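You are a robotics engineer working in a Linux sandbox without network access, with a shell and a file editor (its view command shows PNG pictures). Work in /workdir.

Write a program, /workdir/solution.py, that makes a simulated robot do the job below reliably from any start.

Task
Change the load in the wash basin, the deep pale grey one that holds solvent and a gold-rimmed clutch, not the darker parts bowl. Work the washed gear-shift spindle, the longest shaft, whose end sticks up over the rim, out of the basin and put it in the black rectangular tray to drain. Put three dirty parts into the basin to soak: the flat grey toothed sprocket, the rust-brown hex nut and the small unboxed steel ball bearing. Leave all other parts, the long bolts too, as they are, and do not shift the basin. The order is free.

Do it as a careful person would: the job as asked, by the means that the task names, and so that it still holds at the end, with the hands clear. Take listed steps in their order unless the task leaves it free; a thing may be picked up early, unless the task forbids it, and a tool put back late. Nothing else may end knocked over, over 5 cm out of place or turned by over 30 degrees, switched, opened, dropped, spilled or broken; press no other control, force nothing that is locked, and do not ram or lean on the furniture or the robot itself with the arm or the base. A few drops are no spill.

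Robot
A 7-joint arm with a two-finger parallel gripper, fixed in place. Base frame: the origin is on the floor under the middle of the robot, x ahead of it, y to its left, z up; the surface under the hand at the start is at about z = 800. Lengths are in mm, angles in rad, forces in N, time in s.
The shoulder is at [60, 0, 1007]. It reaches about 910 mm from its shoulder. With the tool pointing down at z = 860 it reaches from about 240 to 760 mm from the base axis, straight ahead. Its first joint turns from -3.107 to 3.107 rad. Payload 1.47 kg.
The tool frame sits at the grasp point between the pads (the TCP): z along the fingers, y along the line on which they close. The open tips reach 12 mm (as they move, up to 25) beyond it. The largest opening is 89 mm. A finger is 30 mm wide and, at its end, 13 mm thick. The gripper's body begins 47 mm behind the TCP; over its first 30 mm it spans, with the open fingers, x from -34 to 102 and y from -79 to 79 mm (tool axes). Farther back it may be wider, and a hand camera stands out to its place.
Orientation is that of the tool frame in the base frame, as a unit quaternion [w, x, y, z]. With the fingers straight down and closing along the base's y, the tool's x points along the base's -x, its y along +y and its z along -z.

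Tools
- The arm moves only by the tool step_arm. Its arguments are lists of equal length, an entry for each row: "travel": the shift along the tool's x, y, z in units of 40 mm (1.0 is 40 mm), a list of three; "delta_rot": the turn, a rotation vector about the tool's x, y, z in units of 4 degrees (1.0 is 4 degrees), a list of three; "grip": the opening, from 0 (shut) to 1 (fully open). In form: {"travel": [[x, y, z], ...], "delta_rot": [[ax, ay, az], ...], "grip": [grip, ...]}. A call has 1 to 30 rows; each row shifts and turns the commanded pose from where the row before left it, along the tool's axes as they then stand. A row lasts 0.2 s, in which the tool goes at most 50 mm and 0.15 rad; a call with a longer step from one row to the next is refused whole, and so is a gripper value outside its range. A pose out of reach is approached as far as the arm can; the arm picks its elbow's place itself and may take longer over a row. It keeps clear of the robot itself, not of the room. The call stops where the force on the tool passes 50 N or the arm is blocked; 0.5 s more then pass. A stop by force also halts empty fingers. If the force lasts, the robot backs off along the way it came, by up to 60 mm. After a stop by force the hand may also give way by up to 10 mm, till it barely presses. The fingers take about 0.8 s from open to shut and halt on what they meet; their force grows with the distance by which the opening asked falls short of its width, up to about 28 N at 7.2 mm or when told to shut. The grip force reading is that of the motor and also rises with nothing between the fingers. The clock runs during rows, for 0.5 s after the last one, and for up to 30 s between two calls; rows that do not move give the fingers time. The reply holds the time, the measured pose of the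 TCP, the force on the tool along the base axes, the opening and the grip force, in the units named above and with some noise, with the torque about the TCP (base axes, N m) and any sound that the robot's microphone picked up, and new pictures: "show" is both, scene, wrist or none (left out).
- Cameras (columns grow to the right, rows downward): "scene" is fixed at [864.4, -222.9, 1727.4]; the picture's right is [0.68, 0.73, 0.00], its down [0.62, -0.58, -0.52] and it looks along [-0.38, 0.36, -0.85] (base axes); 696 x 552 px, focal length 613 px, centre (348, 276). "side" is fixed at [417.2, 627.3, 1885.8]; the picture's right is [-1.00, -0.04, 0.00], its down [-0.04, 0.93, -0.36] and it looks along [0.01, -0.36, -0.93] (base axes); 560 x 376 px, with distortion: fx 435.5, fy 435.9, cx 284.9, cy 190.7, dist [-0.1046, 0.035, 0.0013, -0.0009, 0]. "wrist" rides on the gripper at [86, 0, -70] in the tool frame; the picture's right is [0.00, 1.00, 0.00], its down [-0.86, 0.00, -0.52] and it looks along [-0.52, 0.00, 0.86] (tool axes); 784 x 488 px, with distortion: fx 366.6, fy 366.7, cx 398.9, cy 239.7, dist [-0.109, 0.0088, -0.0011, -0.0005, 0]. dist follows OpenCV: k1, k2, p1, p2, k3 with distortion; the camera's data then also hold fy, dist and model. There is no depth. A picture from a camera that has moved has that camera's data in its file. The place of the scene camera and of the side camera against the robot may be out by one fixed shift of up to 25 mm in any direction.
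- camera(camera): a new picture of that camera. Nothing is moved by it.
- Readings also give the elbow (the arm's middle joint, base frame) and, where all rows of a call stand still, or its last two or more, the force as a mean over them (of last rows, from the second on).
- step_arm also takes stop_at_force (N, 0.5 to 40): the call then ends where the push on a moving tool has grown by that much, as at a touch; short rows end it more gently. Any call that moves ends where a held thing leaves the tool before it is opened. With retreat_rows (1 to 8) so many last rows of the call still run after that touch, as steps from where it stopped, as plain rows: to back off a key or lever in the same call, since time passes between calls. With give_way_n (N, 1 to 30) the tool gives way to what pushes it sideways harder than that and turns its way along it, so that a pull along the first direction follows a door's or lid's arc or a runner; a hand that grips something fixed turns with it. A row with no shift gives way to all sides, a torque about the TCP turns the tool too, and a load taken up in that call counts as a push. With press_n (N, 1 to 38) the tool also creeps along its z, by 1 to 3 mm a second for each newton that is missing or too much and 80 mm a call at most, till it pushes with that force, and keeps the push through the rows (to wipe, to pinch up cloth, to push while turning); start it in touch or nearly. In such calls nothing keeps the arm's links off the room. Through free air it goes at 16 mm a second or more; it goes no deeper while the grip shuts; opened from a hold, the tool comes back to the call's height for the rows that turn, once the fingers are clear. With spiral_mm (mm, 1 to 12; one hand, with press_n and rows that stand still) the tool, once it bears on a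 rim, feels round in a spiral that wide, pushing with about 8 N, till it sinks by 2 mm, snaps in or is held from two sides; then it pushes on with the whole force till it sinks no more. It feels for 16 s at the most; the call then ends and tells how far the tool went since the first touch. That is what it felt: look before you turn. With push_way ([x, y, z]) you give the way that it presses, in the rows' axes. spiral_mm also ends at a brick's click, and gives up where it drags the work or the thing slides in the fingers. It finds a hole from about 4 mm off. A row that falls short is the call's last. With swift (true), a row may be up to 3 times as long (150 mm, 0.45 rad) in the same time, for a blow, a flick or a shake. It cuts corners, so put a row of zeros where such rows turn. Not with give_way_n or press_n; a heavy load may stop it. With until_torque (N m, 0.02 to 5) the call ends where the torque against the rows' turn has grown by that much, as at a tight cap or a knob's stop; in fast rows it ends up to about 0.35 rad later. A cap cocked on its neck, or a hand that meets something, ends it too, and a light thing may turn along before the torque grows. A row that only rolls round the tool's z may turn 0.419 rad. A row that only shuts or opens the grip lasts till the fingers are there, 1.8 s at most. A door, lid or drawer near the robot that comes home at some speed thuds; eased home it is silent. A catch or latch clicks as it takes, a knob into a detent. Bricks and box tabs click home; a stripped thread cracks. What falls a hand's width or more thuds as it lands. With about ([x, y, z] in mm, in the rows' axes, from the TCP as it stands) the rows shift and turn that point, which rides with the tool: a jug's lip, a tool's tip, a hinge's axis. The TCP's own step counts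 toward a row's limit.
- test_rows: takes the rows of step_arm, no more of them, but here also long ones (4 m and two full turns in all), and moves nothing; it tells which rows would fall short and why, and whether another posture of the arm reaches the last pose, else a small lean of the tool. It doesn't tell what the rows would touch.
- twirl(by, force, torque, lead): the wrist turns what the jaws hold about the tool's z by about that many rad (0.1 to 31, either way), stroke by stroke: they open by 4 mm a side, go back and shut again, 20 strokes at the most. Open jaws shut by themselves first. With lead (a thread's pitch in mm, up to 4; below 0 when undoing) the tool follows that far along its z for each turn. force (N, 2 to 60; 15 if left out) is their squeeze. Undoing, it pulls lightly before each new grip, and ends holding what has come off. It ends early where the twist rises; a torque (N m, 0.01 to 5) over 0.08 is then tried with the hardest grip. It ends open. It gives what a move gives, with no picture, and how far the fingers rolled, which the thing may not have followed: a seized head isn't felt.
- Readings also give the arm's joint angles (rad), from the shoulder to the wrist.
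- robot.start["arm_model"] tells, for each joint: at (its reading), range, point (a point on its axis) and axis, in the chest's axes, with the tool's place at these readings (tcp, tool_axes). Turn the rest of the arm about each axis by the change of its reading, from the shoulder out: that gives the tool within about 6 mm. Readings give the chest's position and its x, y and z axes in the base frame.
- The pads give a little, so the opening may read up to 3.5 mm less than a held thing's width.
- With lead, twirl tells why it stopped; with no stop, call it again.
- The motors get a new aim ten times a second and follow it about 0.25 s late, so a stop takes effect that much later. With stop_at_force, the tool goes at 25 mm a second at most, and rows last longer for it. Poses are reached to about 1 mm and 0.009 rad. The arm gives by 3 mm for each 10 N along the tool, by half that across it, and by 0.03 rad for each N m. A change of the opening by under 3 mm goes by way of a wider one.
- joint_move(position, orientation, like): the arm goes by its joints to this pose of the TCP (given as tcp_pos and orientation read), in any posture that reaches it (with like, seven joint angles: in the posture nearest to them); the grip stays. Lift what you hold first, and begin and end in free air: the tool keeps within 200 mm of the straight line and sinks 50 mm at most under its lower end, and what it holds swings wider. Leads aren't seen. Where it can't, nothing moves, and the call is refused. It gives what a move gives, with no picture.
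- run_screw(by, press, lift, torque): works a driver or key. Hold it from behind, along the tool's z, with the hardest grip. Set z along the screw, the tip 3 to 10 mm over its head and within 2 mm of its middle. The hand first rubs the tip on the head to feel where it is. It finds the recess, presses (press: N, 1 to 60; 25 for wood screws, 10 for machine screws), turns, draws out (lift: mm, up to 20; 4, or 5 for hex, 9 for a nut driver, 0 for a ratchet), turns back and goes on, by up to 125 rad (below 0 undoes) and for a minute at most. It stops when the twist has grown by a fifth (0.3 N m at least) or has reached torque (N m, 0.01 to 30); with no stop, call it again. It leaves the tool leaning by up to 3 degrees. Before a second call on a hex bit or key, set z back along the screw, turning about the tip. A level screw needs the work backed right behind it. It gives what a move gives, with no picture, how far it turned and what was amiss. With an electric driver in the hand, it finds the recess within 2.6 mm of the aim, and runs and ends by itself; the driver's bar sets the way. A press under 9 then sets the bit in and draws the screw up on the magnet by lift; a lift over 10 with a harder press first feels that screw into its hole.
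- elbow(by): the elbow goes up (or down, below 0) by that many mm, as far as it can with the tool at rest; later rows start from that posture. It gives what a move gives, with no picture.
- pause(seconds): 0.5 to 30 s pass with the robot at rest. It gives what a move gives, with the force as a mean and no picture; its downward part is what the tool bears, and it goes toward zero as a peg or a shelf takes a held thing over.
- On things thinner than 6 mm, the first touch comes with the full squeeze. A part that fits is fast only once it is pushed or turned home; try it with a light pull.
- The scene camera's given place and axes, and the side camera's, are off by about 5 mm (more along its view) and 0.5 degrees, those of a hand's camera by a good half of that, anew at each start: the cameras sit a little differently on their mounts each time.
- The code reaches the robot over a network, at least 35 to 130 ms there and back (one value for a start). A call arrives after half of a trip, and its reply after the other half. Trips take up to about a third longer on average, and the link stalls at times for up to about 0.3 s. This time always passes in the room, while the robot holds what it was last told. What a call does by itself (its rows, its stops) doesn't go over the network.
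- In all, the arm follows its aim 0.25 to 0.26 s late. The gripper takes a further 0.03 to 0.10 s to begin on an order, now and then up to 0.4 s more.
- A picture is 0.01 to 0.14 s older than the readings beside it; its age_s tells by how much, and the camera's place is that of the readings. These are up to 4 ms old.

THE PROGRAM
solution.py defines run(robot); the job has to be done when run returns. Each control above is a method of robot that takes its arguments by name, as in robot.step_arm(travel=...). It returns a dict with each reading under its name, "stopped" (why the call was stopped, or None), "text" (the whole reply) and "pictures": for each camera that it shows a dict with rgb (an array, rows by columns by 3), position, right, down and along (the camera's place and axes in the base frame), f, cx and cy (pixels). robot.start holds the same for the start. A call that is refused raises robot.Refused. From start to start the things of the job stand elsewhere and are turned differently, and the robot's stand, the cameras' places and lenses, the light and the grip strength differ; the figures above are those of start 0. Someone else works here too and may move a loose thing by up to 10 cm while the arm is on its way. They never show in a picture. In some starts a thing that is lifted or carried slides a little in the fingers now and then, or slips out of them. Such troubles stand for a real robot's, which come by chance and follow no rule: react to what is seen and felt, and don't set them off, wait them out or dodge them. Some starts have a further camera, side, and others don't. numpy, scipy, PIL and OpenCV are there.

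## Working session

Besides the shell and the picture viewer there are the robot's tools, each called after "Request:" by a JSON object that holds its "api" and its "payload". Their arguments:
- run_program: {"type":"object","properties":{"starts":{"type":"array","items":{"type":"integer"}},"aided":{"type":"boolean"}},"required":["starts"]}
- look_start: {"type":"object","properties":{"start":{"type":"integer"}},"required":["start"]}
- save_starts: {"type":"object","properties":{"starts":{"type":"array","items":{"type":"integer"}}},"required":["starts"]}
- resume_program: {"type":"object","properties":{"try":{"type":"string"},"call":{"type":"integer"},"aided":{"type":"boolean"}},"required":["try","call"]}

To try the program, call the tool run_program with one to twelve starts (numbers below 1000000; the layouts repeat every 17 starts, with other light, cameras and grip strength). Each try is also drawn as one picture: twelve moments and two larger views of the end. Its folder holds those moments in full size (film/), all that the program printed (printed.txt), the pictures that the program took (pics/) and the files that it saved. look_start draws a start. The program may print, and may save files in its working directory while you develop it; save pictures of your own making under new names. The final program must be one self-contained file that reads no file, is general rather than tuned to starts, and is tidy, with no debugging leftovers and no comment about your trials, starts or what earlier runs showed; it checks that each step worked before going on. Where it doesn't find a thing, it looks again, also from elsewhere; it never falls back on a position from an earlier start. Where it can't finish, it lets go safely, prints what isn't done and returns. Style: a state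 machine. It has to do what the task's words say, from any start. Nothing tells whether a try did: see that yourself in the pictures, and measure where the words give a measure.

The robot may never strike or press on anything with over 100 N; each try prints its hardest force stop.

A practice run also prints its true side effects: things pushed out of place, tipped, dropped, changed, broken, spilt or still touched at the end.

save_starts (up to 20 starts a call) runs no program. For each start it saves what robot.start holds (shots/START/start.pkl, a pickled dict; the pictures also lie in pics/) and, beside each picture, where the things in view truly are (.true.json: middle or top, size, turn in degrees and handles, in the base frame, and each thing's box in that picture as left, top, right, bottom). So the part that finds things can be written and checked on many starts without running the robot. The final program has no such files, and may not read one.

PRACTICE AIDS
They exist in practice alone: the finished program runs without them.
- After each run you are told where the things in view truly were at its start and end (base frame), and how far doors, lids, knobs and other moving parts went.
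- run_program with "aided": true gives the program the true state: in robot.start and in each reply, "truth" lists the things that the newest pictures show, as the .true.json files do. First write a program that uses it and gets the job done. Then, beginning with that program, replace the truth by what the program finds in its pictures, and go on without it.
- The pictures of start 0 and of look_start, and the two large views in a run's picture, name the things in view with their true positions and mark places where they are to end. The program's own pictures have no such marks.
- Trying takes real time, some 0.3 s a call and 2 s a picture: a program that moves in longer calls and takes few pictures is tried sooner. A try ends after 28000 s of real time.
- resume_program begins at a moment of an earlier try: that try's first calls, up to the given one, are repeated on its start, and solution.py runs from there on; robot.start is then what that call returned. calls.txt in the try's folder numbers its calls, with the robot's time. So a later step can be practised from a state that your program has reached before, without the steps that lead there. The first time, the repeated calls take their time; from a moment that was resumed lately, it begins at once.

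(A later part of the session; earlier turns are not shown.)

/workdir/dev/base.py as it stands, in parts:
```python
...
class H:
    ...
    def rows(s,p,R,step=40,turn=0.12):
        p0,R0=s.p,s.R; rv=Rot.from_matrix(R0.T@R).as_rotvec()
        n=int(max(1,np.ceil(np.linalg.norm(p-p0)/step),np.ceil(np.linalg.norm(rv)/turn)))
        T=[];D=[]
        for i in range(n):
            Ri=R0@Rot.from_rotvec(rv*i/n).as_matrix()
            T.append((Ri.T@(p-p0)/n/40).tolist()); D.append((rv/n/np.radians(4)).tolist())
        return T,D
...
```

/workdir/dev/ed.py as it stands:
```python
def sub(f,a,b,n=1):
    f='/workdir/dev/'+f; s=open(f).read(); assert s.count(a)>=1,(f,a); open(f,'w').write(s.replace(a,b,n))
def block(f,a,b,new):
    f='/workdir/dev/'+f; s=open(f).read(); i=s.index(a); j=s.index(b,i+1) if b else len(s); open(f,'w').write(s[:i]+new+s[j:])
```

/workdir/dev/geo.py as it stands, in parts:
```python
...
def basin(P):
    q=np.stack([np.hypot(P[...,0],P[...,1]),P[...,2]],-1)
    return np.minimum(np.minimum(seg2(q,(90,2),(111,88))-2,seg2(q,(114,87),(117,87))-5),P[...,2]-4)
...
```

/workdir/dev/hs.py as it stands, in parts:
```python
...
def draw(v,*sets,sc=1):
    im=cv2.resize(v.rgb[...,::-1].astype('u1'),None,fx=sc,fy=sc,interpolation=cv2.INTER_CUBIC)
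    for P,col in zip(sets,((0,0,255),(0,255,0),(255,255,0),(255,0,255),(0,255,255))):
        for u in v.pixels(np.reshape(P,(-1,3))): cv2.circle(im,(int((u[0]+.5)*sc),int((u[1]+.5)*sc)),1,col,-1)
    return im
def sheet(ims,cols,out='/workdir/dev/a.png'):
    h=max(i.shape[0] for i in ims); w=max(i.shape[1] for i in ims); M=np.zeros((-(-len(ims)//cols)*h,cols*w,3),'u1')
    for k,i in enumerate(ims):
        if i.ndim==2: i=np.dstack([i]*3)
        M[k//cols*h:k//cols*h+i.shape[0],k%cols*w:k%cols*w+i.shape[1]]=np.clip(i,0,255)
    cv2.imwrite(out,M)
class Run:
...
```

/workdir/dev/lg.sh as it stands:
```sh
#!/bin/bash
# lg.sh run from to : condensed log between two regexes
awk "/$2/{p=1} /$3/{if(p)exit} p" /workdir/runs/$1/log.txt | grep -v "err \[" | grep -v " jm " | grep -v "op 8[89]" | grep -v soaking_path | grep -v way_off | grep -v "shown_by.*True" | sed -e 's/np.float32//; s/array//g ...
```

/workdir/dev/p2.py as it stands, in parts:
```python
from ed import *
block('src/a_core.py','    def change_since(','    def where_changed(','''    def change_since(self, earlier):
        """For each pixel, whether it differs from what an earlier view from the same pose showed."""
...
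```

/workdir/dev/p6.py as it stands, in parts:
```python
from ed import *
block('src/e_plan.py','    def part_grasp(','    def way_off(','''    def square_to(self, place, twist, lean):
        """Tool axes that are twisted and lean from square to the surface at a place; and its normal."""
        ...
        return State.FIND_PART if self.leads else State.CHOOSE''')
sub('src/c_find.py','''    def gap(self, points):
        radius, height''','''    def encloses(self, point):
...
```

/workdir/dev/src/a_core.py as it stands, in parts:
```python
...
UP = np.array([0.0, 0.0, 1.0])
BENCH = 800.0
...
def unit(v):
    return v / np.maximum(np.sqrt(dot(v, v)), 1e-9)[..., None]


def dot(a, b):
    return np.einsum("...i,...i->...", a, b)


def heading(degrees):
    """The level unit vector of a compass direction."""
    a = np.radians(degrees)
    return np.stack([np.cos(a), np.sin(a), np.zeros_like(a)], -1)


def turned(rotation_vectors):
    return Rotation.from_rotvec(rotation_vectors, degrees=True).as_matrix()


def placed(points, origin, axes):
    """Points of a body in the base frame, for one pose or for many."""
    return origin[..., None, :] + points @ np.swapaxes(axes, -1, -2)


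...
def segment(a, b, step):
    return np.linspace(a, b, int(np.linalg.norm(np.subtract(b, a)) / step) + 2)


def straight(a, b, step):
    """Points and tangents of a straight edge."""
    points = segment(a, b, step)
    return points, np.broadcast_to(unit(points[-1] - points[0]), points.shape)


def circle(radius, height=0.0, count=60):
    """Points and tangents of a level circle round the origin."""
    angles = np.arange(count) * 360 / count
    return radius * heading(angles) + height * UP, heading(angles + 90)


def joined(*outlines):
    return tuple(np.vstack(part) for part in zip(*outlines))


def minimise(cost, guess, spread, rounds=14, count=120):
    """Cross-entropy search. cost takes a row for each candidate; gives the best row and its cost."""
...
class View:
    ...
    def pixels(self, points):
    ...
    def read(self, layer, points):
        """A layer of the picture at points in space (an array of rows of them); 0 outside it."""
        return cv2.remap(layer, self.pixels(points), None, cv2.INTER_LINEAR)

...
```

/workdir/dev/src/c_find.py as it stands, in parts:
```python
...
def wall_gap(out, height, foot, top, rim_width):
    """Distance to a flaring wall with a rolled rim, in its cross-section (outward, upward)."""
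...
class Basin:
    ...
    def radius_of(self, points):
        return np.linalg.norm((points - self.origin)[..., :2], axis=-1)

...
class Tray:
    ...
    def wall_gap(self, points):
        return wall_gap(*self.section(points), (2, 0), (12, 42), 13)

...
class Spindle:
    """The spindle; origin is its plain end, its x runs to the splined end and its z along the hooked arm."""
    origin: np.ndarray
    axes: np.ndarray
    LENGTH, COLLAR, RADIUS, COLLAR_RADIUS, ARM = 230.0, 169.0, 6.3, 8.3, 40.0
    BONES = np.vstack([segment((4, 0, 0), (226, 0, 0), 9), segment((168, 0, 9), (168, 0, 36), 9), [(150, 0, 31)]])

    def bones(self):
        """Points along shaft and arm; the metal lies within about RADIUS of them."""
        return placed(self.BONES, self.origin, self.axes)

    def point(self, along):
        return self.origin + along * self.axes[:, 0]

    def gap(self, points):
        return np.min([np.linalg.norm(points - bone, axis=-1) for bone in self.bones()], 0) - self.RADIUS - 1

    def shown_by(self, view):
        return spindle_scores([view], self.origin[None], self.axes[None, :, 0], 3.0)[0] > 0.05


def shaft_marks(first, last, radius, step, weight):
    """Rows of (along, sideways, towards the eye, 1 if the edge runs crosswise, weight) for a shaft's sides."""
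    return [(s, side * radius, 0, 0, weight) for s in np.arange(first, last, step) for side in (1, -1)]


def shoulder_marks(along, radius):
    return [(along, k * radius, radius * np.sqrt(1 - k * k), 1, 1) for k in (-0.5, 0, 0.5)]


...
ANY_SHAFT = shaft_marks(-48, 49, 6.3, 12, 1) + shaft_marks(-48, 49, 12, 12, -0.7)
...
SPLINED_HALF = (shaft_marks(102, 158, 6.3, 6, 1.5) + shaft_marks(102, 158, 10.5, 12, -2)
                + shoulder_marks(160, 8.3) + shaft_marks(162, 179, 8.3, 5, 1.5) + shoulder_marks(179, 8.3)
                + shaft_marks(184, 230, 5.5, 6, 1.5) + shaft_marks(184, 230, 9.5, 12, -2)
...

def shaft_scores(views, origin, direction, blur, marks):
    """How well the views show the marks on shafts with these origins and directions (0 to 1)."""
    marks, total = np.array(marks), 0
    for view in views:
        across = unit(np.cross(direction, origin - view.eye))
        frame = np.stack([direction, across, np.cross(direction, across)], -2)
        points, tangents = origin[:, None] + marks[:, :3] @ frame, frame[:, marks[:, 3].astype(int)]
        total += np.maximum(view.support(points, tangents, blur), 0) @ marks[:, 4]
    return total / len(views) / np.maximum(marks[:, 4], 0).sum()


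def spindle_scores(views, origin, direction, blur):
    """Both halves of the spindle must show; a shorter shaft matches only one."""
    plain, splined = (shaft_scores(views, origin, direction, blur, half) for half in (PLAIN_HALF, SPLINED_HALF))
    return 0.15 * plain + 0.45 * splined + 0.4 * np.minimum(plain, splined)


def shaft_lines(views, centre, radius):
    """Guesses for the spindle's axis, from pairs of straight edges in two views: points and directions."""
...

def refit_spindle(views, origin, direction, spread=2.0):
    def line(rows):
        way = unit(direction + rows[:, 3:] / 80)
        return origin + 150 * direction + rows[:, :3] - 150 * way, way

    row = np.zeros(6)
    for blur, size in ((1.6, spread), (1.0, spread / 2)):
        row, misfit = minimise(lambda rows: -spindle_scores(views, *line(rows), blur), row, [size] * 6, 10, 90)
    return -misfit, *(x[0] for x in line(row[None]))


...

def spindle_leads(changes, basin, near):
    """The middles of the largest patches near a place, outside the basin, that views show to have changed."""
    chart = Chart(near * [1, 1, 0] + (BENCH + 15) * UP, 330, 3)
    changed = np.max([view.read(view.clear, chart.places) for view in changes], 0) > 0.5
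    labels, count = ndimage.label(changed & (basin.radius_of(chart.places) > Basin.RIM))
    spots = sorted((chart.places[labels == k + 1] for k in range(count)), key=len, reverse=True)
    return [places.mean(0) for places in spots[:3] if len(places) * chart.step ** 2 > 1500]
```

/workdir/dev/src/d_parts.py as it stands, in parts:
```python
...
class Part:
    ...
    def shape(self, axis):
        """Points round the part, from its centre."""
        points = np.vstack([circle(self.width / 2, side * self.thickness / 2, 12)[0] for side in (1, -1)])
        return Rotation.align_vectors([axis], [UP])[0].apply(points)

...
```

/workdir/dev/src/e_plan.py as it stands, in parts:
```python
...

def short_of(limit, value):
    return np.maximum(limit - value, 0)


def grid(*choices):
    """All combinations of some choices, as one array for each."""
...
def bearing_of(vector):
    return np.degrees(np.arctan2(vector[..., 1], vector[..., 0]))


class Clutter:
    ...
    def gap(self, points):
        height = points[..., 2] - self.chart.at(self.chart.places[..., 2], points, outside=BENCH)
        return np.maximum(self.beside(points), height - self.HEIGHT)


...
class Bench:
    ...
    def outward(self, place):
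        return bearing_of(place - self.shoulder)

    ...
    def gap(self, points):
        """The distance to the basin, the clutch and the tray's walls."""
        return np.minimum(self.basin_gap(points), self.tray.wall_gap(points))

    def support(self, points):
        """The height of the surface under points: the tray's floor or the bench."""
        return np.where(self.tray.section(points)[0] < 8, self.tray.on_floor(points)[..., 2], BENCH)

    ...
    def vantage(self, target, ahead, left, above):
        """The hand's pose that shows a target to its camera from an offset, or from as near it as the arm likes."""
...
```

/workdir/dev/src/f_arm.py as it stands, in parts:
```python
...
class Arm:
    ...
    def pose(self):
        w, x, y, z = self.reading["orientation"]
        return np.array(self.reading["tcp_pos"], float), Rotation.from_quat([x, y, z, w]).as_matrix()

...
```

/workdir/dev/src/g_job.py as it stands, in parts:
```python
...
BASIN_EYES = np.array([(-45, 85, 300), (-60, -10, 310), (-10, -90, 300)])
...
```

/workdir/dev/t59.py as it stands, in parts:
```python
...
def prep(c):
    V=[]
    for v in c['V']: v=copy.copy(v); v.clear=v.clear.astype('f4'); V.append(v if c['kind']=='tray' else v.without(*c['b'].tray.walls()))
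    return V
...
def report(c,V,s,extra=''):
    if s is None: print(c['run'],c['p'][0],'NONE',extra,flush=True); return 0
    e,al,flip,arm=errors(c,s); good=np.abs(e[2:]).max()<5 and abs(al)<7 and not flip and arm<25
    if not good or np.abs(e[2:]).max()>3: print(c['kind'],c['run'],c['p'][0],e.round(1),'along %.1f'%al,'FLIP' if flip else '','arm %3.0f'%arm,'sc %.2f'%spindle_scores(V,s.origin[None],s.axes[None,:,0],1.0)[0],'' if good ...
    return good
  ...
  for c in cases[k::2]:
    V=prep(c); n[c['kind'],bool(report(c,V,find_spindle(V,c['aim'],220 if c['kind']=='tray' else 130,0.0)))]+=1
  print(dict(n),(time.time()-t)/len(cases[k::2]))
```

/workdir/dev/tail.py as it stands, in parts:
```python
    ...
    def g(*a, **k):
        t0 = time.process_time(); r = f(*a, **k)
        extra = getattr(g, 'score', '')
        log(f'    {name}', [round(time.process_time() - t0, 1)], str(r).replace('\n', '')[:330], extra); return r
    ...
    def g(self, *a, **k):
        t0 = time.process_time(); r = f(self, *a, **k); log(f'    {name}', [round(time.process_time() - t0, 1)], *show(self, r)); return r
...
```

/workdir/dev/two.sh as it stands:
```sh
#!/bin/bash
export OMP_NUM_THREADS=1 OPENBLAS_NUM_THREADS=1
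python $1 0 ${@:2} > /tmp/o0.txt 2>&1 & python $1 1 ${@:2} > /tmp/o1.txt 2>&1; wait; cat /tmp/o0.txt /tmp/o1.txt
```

```bash
cd /workdir/dev; kill -- -$(cat /tmp/bash_jobs.1000/bf6f8334b648/pid) 2>/dev/null; cat > t62.py <<'E'
from t59 import *
# arm and shaft scores at the true pose and at the best end-for-end pose
def arm_best(V,origin,direction,corners):
    down=unit(np.cross(direction,np.cross(direction,UP)))
    arms=turned(np.arange(-180,180,5)[:,None]*direction)@down
    axes=np.stack([np.broadcast_to(direction,arms.shape),np.cross(arms,direction),arms],-1)
    pts,tg=joined(*[straight(a,b,3) for a,b in zip(corners,corners[1:])])
    out=[]
    for sl in (-4,-2,0,2,4):
        P=placed(pts,origin+sl*direction,axes); sup,seen=0,0.3
        for v in V:
            f=np.abs(axes[:,:,1]@unit(origin+169*direction-v.eye)); sup+=f*v.support(P,tg@np.swapaxes(axes,1,2),1.6).mean(1); seen+=f
        sc=sup/seen-(P[...,2].min(1)<BENCH-4); out.append((sc.max(),sl,arms[sc.argmax()]))
    return max(out,key=lambda o:o[0])
C=np.array([(160.5, 0, 9), (160.5, 0, 27), (144, 0, 26), (144, 0, 33),(160, 0, 38), (172, 0, 37), (174, 0, 9)])
# rectified crops of the arm in its own plane
ims=[]
for c in cases:
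    T=Spindle(*c['true']); V=prep(c)
    for v in V:
        f=T.axes[:,1]@unit(T.point(169)-v.eye)
        if abs(f)>0.93 and len(ims)<12 and c['p'][0] in (13,18,24,25,30):
            s,z=np.meshgrid(np.arange(-10,240,.25),np.arange(-18,46,.25)); P=T.origin+s[...,None]*T.axes[:,0]+z[...,None]*T.axes[:,2]
            im=v.read(v.rgb,P)[...,::-1].copy(); im=255*(im/255)**.7
            for q in C: cv2.circle(im,(int((q[0]+10)*4),int((q[2]+18)*4)),2,(0,0,255),-1)
            for a in range(0,231,10): cv2.circle(im,((a+10)*4,8),2 if a%50 else 4,(0,255,0),-1)
            for zz in (-6.3,6.3): im[int((zz+18)*4),::6]=(255,255,0)
            cv2.putText(im,'%s %.2f'%(c['run'][4:],f),(10,240),0,.7,(0,255,255),1); ims.append(im); break
sheet(ims,2)
E
python t62.py
```

```text
(no output)
```

View /workdir/dev/a.png

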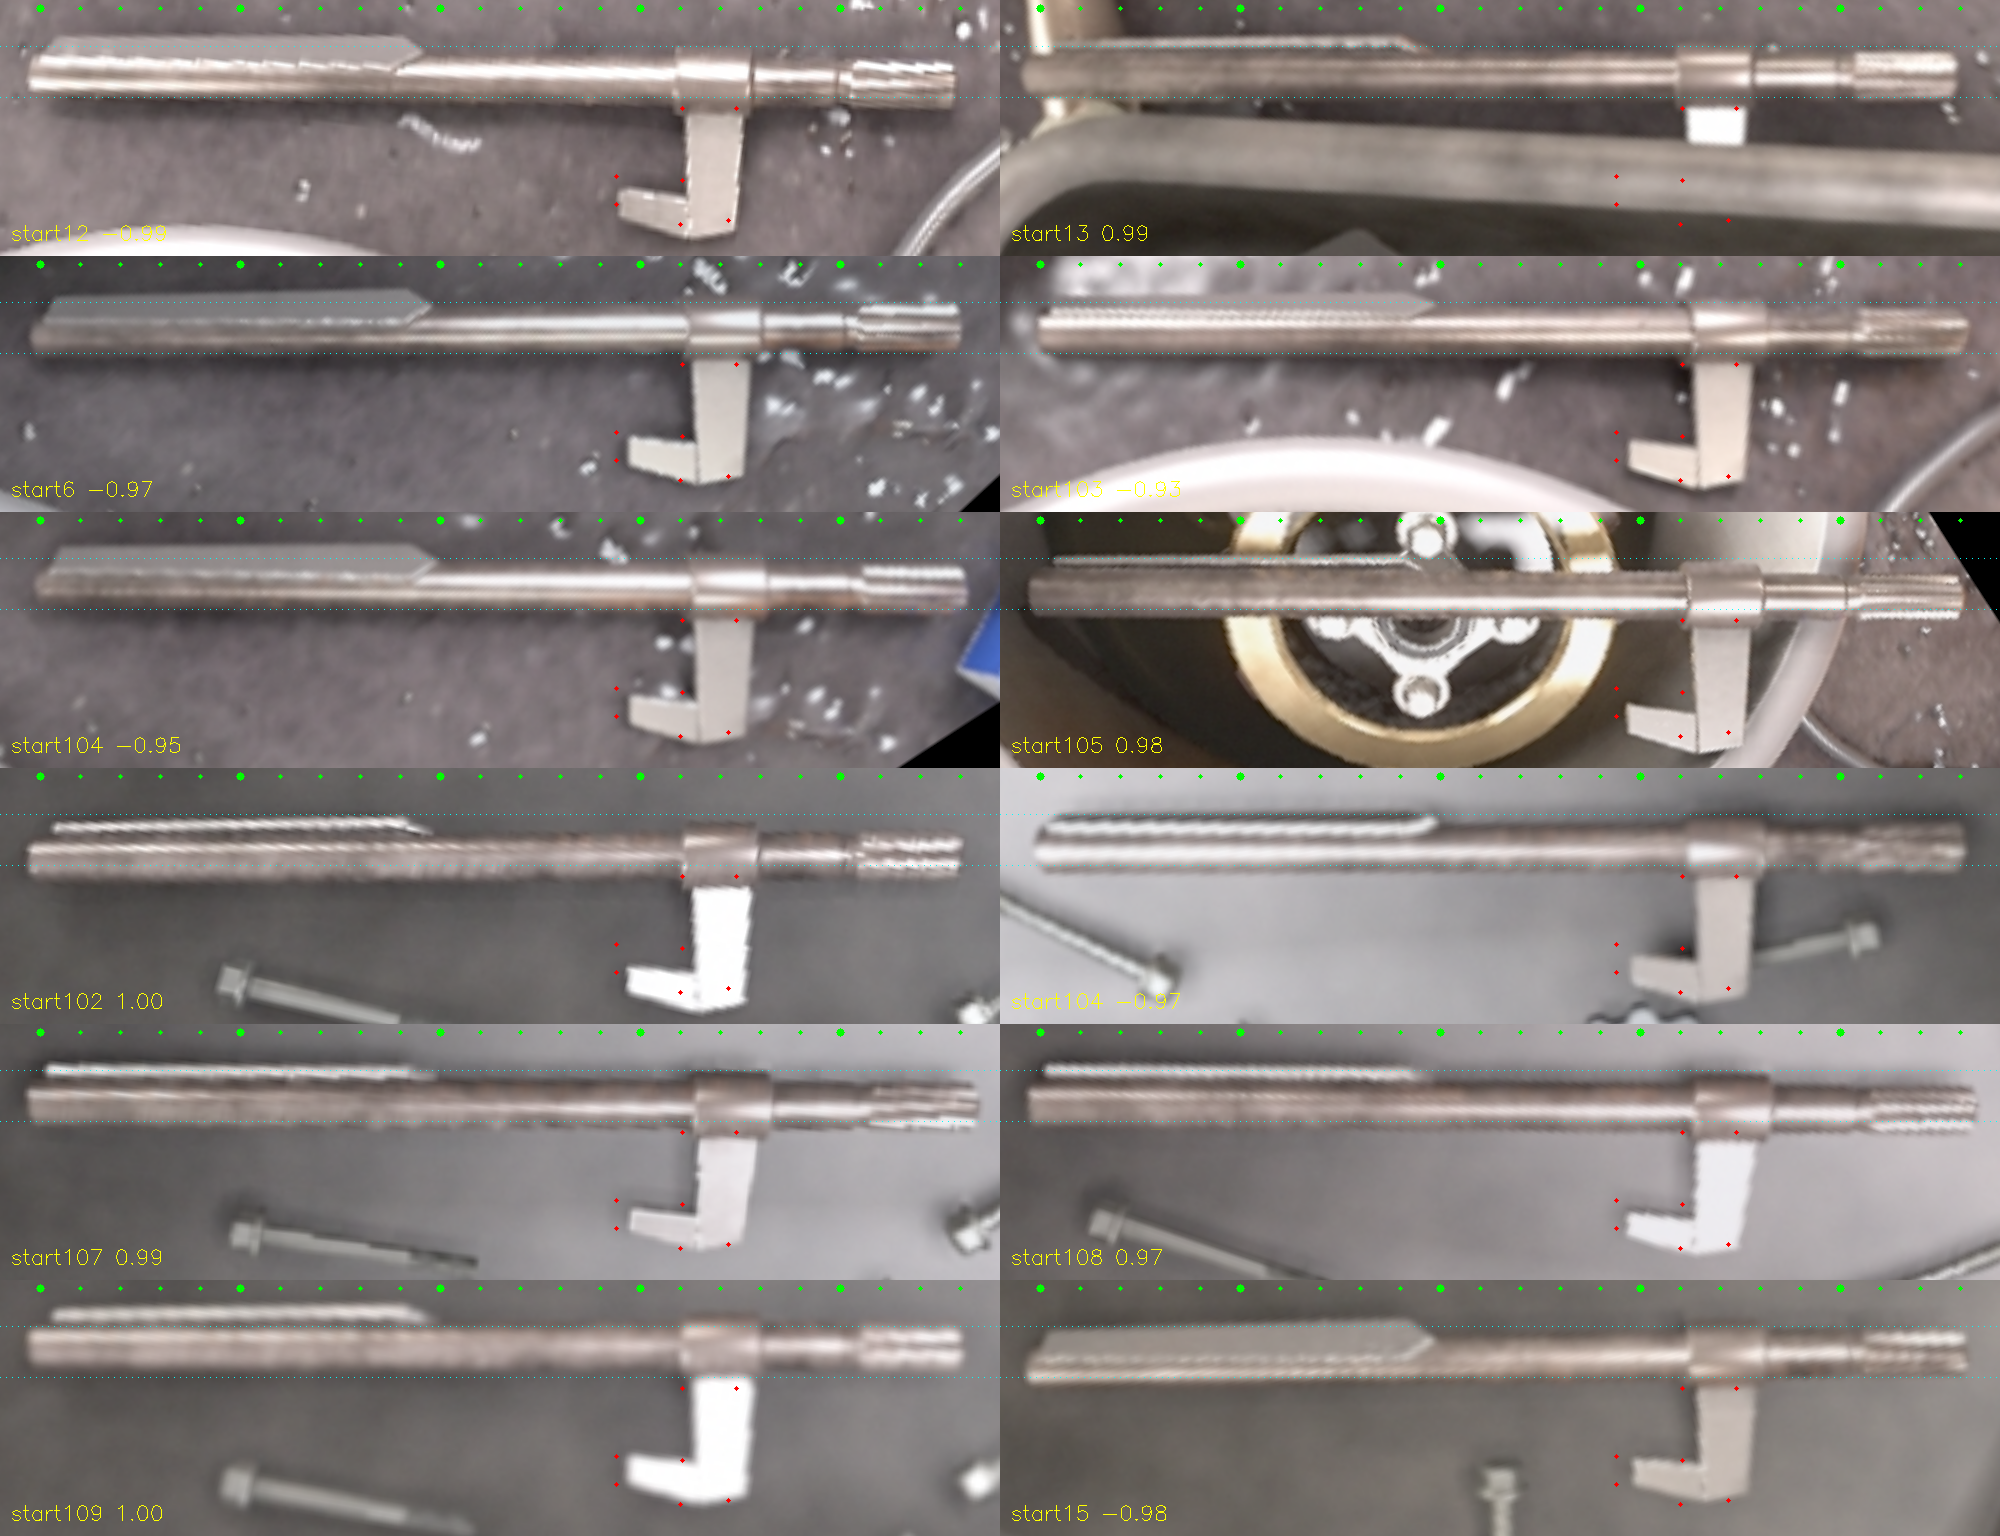

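```bash
cd /workdir/dev; python - <<'E'
from ed import *
sub('src/e_plan.py','''def short_of(limit, value):
    return np.maximum(limit - value, 0)


''','')
sub('src/a_core.py','''def heading(degrees):''','''def short_of(limit, value):
    return np.maximum(limit - value, 0)


def heading(degrees):''')
sub('src/c_find.py','''+ shoulder_marks(160, 8.3) + shaft_marks(162, 179, 8.3, 5, 1.5) + shoulder_marks(179, 8.3)''','''+ shoulder_marks(161.5, 8.3) + shaft_marks(163, 179, 8.3, 5, 1.5) + shoulder_marks(179.5, 8.3)''')
block('src/c_find.py','def refit_spindle(','def spindle_leads(','''def arm_scores(views, origin, axes, blur):
    """How well the views show the hooked arm of spindles in some poses; a view counts as it faces the arm."""
    points, tangents = placed(HOOKED_ARM[0], origin, axes), HOOKED_ARM[1] @ np.swapaxes(axes, 1, 2)
    support, seen = 0, 0.3
    for view in views:
        face_on = np.abs(dot(axes[:, :, 1], unit(points[:, 0] - view.eye)))
        support += face_on * view.support(points, tangents, blur).mean(1)
        seen += face_on
    return support / seen


def refit_spindle(views, origin, direction):
    """Fits the shaft, then the turn of the arm round it, then both. Gives the whole score, the shaft's, and the fit."""
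    down = unit(np.cross(direction, np.cross(direction, UP)))
    first = np.column_stack([direction, np.cross(down, direction), down])

    def poses(rows):
        axes = first @ turned(rows[:, 3:] * [0, 0.7, 0.7]) @ turned(rows[:, 3:] * [4, 0, 0])
        return origin + 150 * direction + rows[:, :3] @ first.T - 150 * axes[..., 0], axes

    def cost(blur, arm_weight):
        def misfit(rows):
            ends, axes = poses(rows)
            sunk = short_of(BENCH + 2, placed(Spindle.BONES, ends, axes)[..., 2] if arm_weight
                            else ends[:, 2:] + axes[:, 2, :1] * [0, Spindle.LENGTH]).max(1)
            arm = arm_scores(views, ends, axes, blur) - 0.03 * axes[:, 2, 2] if arm_weight else 0
            return 0.02 * sunk - spindle_scores(views, ends, axes[..., 0], blur) - arm_weight * arm
        return misfit

    row, _ = minimise(cost(1.6, 0), np.zeros(6), [2] * 6, 10, 90)
    turns = np.array([(row[0] + slide, *row[1:3], turn, *row[4:]) for slide in (-4, 0, 4) for turn in range(-45, 45)])
    row, misfit = minimise(cost(1.0, 0.4), turns[cost(1.6, 0.4)(turns).argmin()], [1.2] * 6, 10, 90)
    end, axes = poses(row[None])
    return -misfit, spindle_scores(views, end, axes[..., 0], 1.0)[0], Spindle(end[0], axes[0])


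def find_spindle(views, centre, radius, least_score):
    """The spindle within a radius of a place, from three or more views; None if it isn't there."""
    points, directions = shaft_lines(views, centre, radius)
    if not len(points):
        return None
    strong = shaft_scores(views, points[:30000], directions[:30000], 1.6, ANY_SHAFT)
    slide = np.tile(np.arange(0, Spindle.LENGTH, 4.0), 2)[:, None]
    signs = np.repeat([1, -1], len(slide) // 2)[:, None]
    guesses = []
    for k in np.argsort(-strong)[:120]:
        way = signs * directions[k]
        origin = points[k] - slide * way
        sunk = short_of(BENCH, origin[:, 2] + np.minimum(Spindle.LENGTH * way[:, 2], 0))
        scores = spindle_scores(views, origin, way, 1.6) - 0.003 * sunk
        guesses.append((scores.max(), origin[scores.argmax()], way[scores.argmax()]))
    guesses.sort(key=lambda guess: -guess[0])
    fits = sorted((refit_spindle(views, origin, way) for _, origin, way in guesses[:8]), key=lambda fit: -fit[0])
    fits += [refit_spindle(views, spindle.point(Spindle.LENGTH), -spindle.axes[:, 0]) for _, _, spindle in fits[:3]]
    _, score, spindle = max(fits, key=lambda fit: fit[0])
    return spindle if score > least_score else None


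''')
sub('src/c_find.py','''

def shaft_scores(''','''HOOKED_ARM = joined(*[straight(a, b, 3) for a, b in itertools.pairwise(
    [(163.5, 0, 9), (164, 0, 29), (147, 0, 27), (147, 0, 34), (165, 0, 40), (176, 0, 38), (177.5, 0, 9)])])


def shaft_scores(''')
sub('src/c_find.py','segment((168, 0, 9), (168, 0, 36), 9), [(150, 0, 31)]','segment((170, 0, 9), (170, 0, 36), 9), [(152, 0, 32)]')
E
timeout 570 ./two.sh t59.py
```

```text
(no output)
```

```bash
cat /tmp/o0.txt /tmp/o1.txt; ps aux --sort=-%cpu | head -4 | cut -c1-150
```

```text
slip 014_start12 13 [-5.4  2.4 -3.9  2.9 -3.2  3.1] along -2.7  arm   4 sc 0.28  
slip 014_start13 28 [-2.4  4.9 -3.   2.7 -3.3  1.6] along -1.6  arm  95 sc 0.42 BAD 
slip 022_start103 24 [-4.2 -0.2 -3.3  3.6 -2.9  5.4] along -0.8  arm  11 sc 0.32 BAD 
slip 022_start103 46 [-1.4 18.6 -4.2  9.4 -5.4  5.1] along 0.1  arm  13 sc 0.29 BAD 
slip 022_start103 58 [-160.6  220.  -168.3  124.  -172.    78.8] along -82.6  arm  72 sc 0.20 BAD 
slip 022_start106 16 [-3.3  4.8 -3.9  2.  -4.2  0.7] along 0.0  arm   9 sc 0.44  
slip 022_start107 17 [-4.4 -6.8 -2.  -4.4 -0.9 -3.2] along -49.2  arm  64 sc 0.28 BAD 
slip 014_start12 20 [ -8.8  -5.2 -15.3  52.2 -18.3  79.1] along 15.2 FLIP arm 106 sc 0.25 BAD 
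slip 014_start13 25 [-4.4  1.1 -2.6  0.7 -1.7  0.5] along -1.8 FLIP arm 105 sc 0.39 BAD 
slip 014_start6 16 [-3.2 -1.  -2.2  4.7 -1.7  7.4] along -1.1  arm  12 sc 0.36 BAD 
slip 022_start103 21 [-19.3  77.1 -15.5  40.2 -13.7  22.8] along -3.2  arm 110 sc 0.26 BAD 
slip 022_start103 42 [-5.9  8.5 -3.2  4.9 -1.9  3.2] along -0.5  arm   7 sc 0.33  
slip 022_start103 50 [ -21.   221.8  -90.   138.5 -122.4   99.3] along 14.5  arm 152 sc 0.21 BAD 
slip 022_start106 13 [-3.   5.3 -4.3  3.3 -4.8  2.4] along 1.2  arm  10 sc 0.34  
tray 022_start102 18 [3.2 2.3 3.8 0.7 4.1 0. ] along 0.1  arm   1 sc 0.41  
tray 022_start104 24 [ -2.1  -8.5  -0.3 -13.8   0.6 -16.3] along 2.3  arm   3 sc 0.40 BAD 
tray 022_start107 30 [-1.6  7.7  0.4  7.2  1.3  6.9] along 1.6  arm  25 sc 0.40 BAD 
tray 022_start108 18 [0.5 7.6 1.6 6.9 2.1 6.5] along 1.1  arm  24 sc 0.43 BAD 
USER       PID %CPU %MEM    VSZ   RSS TTY      STAT START   TIME COMMAND
root         1  0.7  0.3  68412 13552 ?        S<Ll Dec21   4:39 /process_api --firecracker-init --addr 0.0.0.0:2024 --max-ws-buffer-size 32768 --bloc
root     13015  0.6  0.0      0     0 ?        I    01:31   0:13 [kdamond.0]
```

```bash
cd /workdir/dev; cat > t63.py <<'E'
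from t59 import *
def fake(v0,pose):
    v=copy.copy(v0); Rc=v0.axes@v0.pose[1]; v.axes=Rc@pose[1].T; v.eye=pose[0]+pose[1]@((v0.eye-v0.pose[0])@v0.pose[1]); return v
def hidden_by_basin(b,eye,P):
    L=P[:,None]+np.linspace(0.02,0.5,60)[:,None]*(eye-P)[:,None]
    return (b.basin.gap(L)<0).any(1)
def test(name,eyes,dz,away):
    tot=[]
    for c in cases:
        if c['kind']!='slip': continue
        b=c['b']; T=Spindle(*c['true']); v0=c['V'][0]; v0=copy.copy(v0); v0.clear=v0.clear.astype('f4')
        inb=b.basin.radius_of(T.point(115))<100
        lead=(b.basin.origin if inb else T.point(115))*[1,1,0]+(BENCH+(dz if inb else 0))*UP
        side=bearing_of(lead-b.basin.origin)-b.outward(lead)+180 if (away and not inb and b.basin.radius_of(lead)<220) else 0
        P=T.bones(); vis=[];E=[]
        for e in eyes@turned(side*UP).T:
            v=fake(v0,b.vantage(lead,*e)); vis.append(np.mean((v.read(v.clear,P[None])[0]>.99)&~hidden_by_basin(b,v.eye,P)&~(b.tray.wall_gap(P[:,None]+np.linspace(0.02,0.3,60)[:,None]*(v.eye-P)[:,None])<0).any(1))); E.append(v.eye)
        n=unit(np.cross(UP,T.axes[:,0])); a=np.degrees([np.arctan2((e-T.point(115))@n,(e-T.point(115))@np.cross(T.axes[:,0],n)) for e in E]); g=np.array(vis)>.8
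        tot.append((inb,np.mean(vis),np.ptp(a[g]) if g.any() else 0,g.sum()))
    tot=np.array(tot)
    for k in (1,0): t=tot[tot[:,0]==k]; print(name,'basin' if k else 'bench','vis %.2f min %.2f'%(t[:,1].mean(),t[:,1].min()),'parallax',np.sort(t[:,2]).round()[:8],'good views',t[:,3].mean().round(1))
test('old',BASIN_EYES,0,False)
test('A',np.array([(-110,110,300),(-150,0,300),(-110,-110,300),(0,0,330)]),50,False)
test('B',np.array([(-110,110,300),(-150,0,300),(-110,-110,300),(0,0,330)]),50,True)
test('C',np.array([(-70,110,300),(-140,0,290),(-70,-110,300),(30,0,310)]),70,True)
test('D',np.array([(-70,110,300),(-140,0,290),(-70,-110,300),(30,0,310)]),70,False)
test('E',np.array([(-50,120,300),(-130,0,290),(-50,-120,300),(60,0,310)]),70,True)
E
python t63.py
```

```text
old basin vis 0.94 min 0.89 parallax [23. 23. 23. 36. 37. 37. 37. 38.] good views 2.8
old bench vis 0.95 min 0.80 parallax [14. 14. 15. 21. 21. 21. 22. 24.] good views 2.8
A basin vis 0.99 min 0.94 parallax [31. 32. 32. 32. 32. 32. 33. 34.] good views 4.0
A bench vis 0.93 min 0.77 parallax [27. 27. 27. 27. 27. 27. 27. 28.] good views 3.8
B basin vis 0.99 min 0.94 parallax [31. 32. 32. 32. 32. 32. 33. 34.] good views 4.0
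B bench vis 0.91 min 0.85 parallax [22. 22. 26. 26. 26. 26. 26. 27.] good views 3.3
C basin vis 0.99 min 0.94 parallax [30. 30. 31. 32. 32. 32. 32. 32.] good views 4.0
C bench vis 0.96 min 0.88 parallax [19. 19. 27. 27. 27. 28. 28. 30.] good views 3.8
D basin vis 0.99 min 0.94 parallax [30. 30. 31. 32. 32. 32. 32. 32.] good views 4.0
D bench vis 0.94 min 0.77 parallax [10. 10. 26. 27. 27. 28. 28. 29.] good views 3.7
E basin vis 0.98 min 0.92 parallax [31. 33. 33. 35. 35. 36. 36. 36.] good views 4.0
E bench vis 0.95 min 0.89 parallax [20. 21. 21. 30. 30. 30. 30. 34.] good views 3.7
```

```bash
cd /workdir/dev; python - <<'E'
from ed import *
sub('src/c_find.py','''def refit_spindle(views, origin, direction):
    """Fits the shaft, then the turn of the arm round it, then both. Gives the whole score, the shaft's, and the fit."""''','''def refit_spindle(views, origin, direction, support):
    """Fits the shaft, then the turn of the arm round it, then both; gives the score and the fit.

    A shaft's height shows only weakly, so one that nearly rests on the surface is drawn down onto it.
    """''')
block('src/c_find.py','    def cost(blur, arm_weight):','def find_spindle(','''    def cost(blur, with_arm):
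        def misfit(rows):
            ends, axes = poses(rows)
            bones = placed(Spindle.BONES[(Spindle.BONES[:, 2] == 0) | with_arm], ends, axes)
            heights = bones[..., 2] - support(bones) + np.minimum(Spindle.BONES[:bones.shape[1], 2], 4) - Spindle.RADIUS
            return (0.02 * short_of(-2, heights.min(1)) + 0.004 * np.clip(heights[:, 13], 0, 15)
                    - spindle_scores(views, ends, axes[..., 0], blur)
                    - (0.4 * arm_scores(views, ends, axes, blur) - 0.012 * axes[:, 2, 2] if with_arm else 0))
        return misfit

    row, _ = minimise(cost(1.6, False), np.zeros(6), [2] * 6, 10, 90)
    turns = np.array([(row[0] + slide, *row[1:3], turn, *row[4:]) for slide in (-4, 0, 4) for turn in range(-45, 45)])
    row, _ = minimise(cost(1.0, True), turns[cost(1.6, True)(turns).argmin()], [1.2] * 6, 10, 90)
    end, axes = poses(row[None])
    score = spindle_scores(views, end, axes[..., 0], 1.0) + 0.4 * arm_scores(views, end, axes, 1.0)
    return score[0], Spindle(end[0], axes[0])


''')
sub('src/c_find.py','def find_spindle(views, centre, radius, least_score):','def find_spindle(views, centre, radius, support, least_score):')
block('src/c_find.py','    fits = sorted((refit_spindle','def spindle_leads','''    fits = sorted((refit_spindle(views, origin, way, support) for _, origin, way in guesses[:8]), key=lambda fit: -fit[0])
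    fits += [refit_spindle(views, fit.point(Spindle.LENGTH), -fit.axes[:, 0], support) for _, fit in fits[:3]]
    score, spindle = max(fits, key=lambda fit: fit[0])
    return spindle if score > least_score else None


''')
sub('t59.py',"130,0.0)","130,c['b'].support,0.0)")
sub('t59.py',"    if not good or np.abs(e[2:]).max()>3: print(","    tot=spindle_scores(V,s.origin[None],s.axes[None,:,0],1.0)[0]+0.4*arm_scores(V,s.origin[None],s.axes[None],1.0)[0]; extra='tot %.2f'%tot\n    if not good or np.abs(e[2:]).max()>4 or tot<0.42: print(")
E
(./two.sh t59.py > /tmp/t59.txt 2>&1 &) ; ./lg.sh 022_start108 "left the tool; the comm" "SURVEY" 250 | grep -v "step9 \|step1g5\|step7 " | head -14;  grep -n "CHECK_PART" -A14 /workdir/runs/022_start108/log.txt | grep -E "CHECK|pic|newc" | tr '\n' ' ' | cut -c1-900
```

```text
 . 200 step22 450.4 [848.9, 216.1, 948.3] F [0.4, 1.3, 0.0] op 0.3  STOP 22: the held thing left the tool; the commanded pose is heard: thud
CHECK_PART 450.4 ball bearing
 pic 49 TRUE worn ball bearing [823.0, 263.0, 808.0] -164.0 0
 pic 50 pic 51 newcomer [2.7] (([865.93, 224.27, 812. ]), (0.063492835)) 
FIND_PART 460.1 ball bearing
 pic 52 pic 53 locate_part [11.5] ((0.45829904), ([855.28, 166.76, 816.5 ])) 
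SEARCH_PART 468.0 ball bearing
 pic 54 pic 55 pic 56 pic 57 pic 58 part_leads [7.7] [] 
 changed_spots [0.2] [([1038.9, -3.9, 815. ])] 
FIND_PART 495.7 ball bearing
FIND_FALLEN_PART 495.7 ball bearing
 pic 59 pic 60 pic 61RECOVER 520.2 ball bearing
CHOOSE 521.5 ball bearing
 part_leads [13.1] [([224.51, 112.29, 813. ]), ([454.66, 301.95, 813. ]), ([723.66, 573.95, 813. ]), ([345.47, 336.41, 813. ])] 
279:CHECK_PART 324.5 sprocket 283-      pic 37 288-      pic 38 292-      pic 39 293-    newcomer [3.3] (array([778.93, 166.27, 812.  ]), np.float32(0.39091703))  375:CHECK_PART 450.4 ball bearing 379-      pic 49 384-      pic 50 388-      pic 51 389-    newcomer [2.7] (array([865.93, 224.27, 812.  ]), np.float32(0.063492835))  893:CHECK_PART 1183.8 hex nut 897-      pic 147 902-      pic 148 906-      pic 149 907-    newcomer [2.4] (array([851.28, 215.96, 812.  ]), np.float32(0.54437137))  
```

```bash
cd /workdir/dev; cat > t64.py <<'E'
from hs import *
R=Run('022_start108'); ims=[]
for i in (37,38,39,49,50,51):
    v=R.view(i); u=v.pixels(np.array([815,230,815.])).astype(int); im=draw(v,circle(19,0,16)[0]+[823,263,812],sc=2)
    ims.append(cv2.copyMakeBorder(im,300,300,300,300,0)[2*u[1]+50:2*u[1]+550,2*u[0]+50:2*u[0]+550])
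sheet(ims,3)
E
python t64.py
```

```text
(no output)
```

View /workdir/dev/a.png

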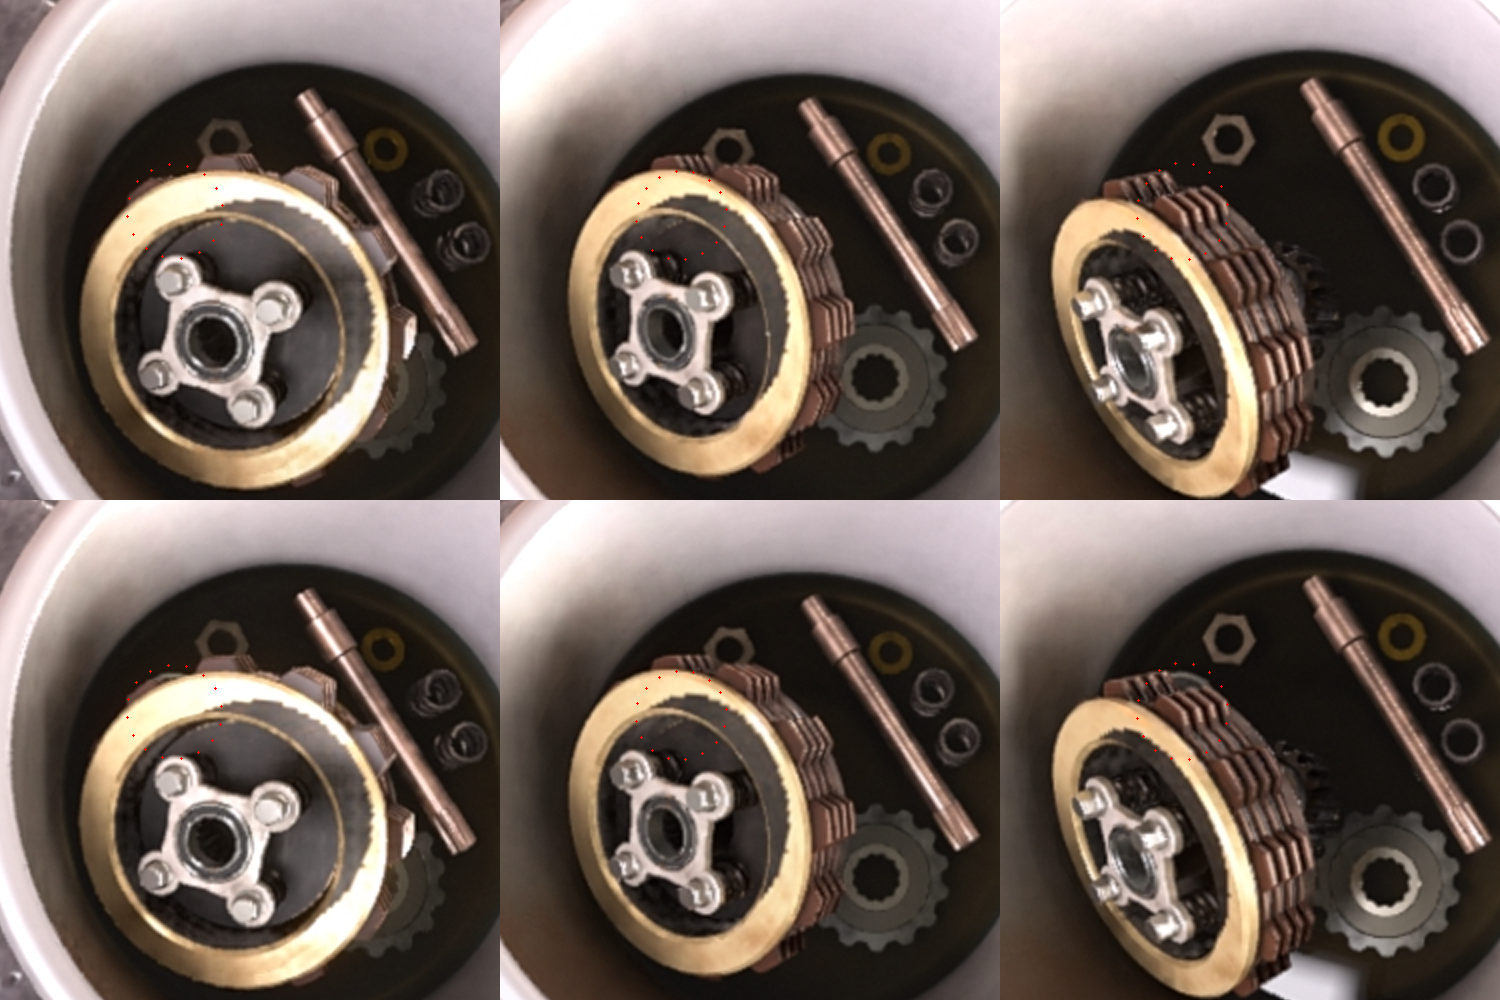

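```bash
cd /workdir/dev; ls; wc -l src/*; cat /tmp/t59.txt /tmp/o0.txt /tmp/o1.txt 2>/dev/null; cat build.sh; ps aux | grep python | head
```

```text
a.png
an1.py
b.png
base.py
brief.sh
build.sh
cal.pkl
cal.py
cal2.py
cal3.py
ed.py
f1.py
f2.py
geo.py
geo2.py
geo3.py
hs.py
kin.py
lg.sh
lib.py
m0.png
m1.png
m2.png
mont.py
old
p1.py
p2.py
p3.py
p4.py
p5.py
p6.py
p7.py
p8.py
p9.py
pk.py
proto.py
r46.sh
spin_cases.pkl
src
sumy.py
t1.py
t10.py
t11.py
t12.py
t13.py
t14.py
t15.py
t16.py
t2.py
t20.py
t21.py
t22.py
t23.py
t24.py
t25.py
t26.py
t27.py
t28.py
t29.py
t3.py
t30.py
t31.py
t32.py
t33.py
t34.py
t35.py
t36.py
t37.py
t38.py
t39.py
t4.py
t40.py
t41.py
t42.py
t43.py
t44.py
t45.py
t46.py
t47.py
t48.py
t49.py
t5.py
t50.py
t51.py
t52.py
t53.py
t54.py
t55.py
t56.py
t57.py
t58.py
t59.py
t6.py
t60.py
t61.py
t62.py
t63.py
t64.py
t7.py
t8.py
t9.py
tail.py
two.sh
z1.py
z2.py
z3.py
  263 src/a_core.py
   76 src/b_hand.py
  342 src/c_find.py
  249 src/d_parts.py
  375 src/e_plan.py
  119 src/f_arm.py
  466 src/g_job.py
 1890 total
slip 014_start12 13 [-5.9  1.  -4.3  1.6 -3.5  1.9] along -2.7  arm   5 sc 0.28  tot 0.44
slip 014_start12 20 [-27.2  90.4 -13.4  57.9  -7.   42.6] along -14.7 FLIP arm  56 sc 0.23 BAD tot 0.34
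slip 014_start13 25 [-4.3  1.6 -2.6  0.3 -1.8 -0.3] along -1.8 FLIP arm 105 sc 0.38 BAD tot 0.45
#!/bin/bash
cd /workdir/dev
cat src/[a-g]_*.py > /workdir/solution.py
[ "$1" = final ] || cat tail.py $1 >> /workdir/solution.py
python -m pyflakes /workdir/solution.py 2>/dev/null; python -c "import ast;ast.parse(open('/workdir/solution.py').read())"; wc -l /workdir/solution.py
agent    13574  0.0  0.0   4320  2684 ?        S    02:10   0:00 grep python
```

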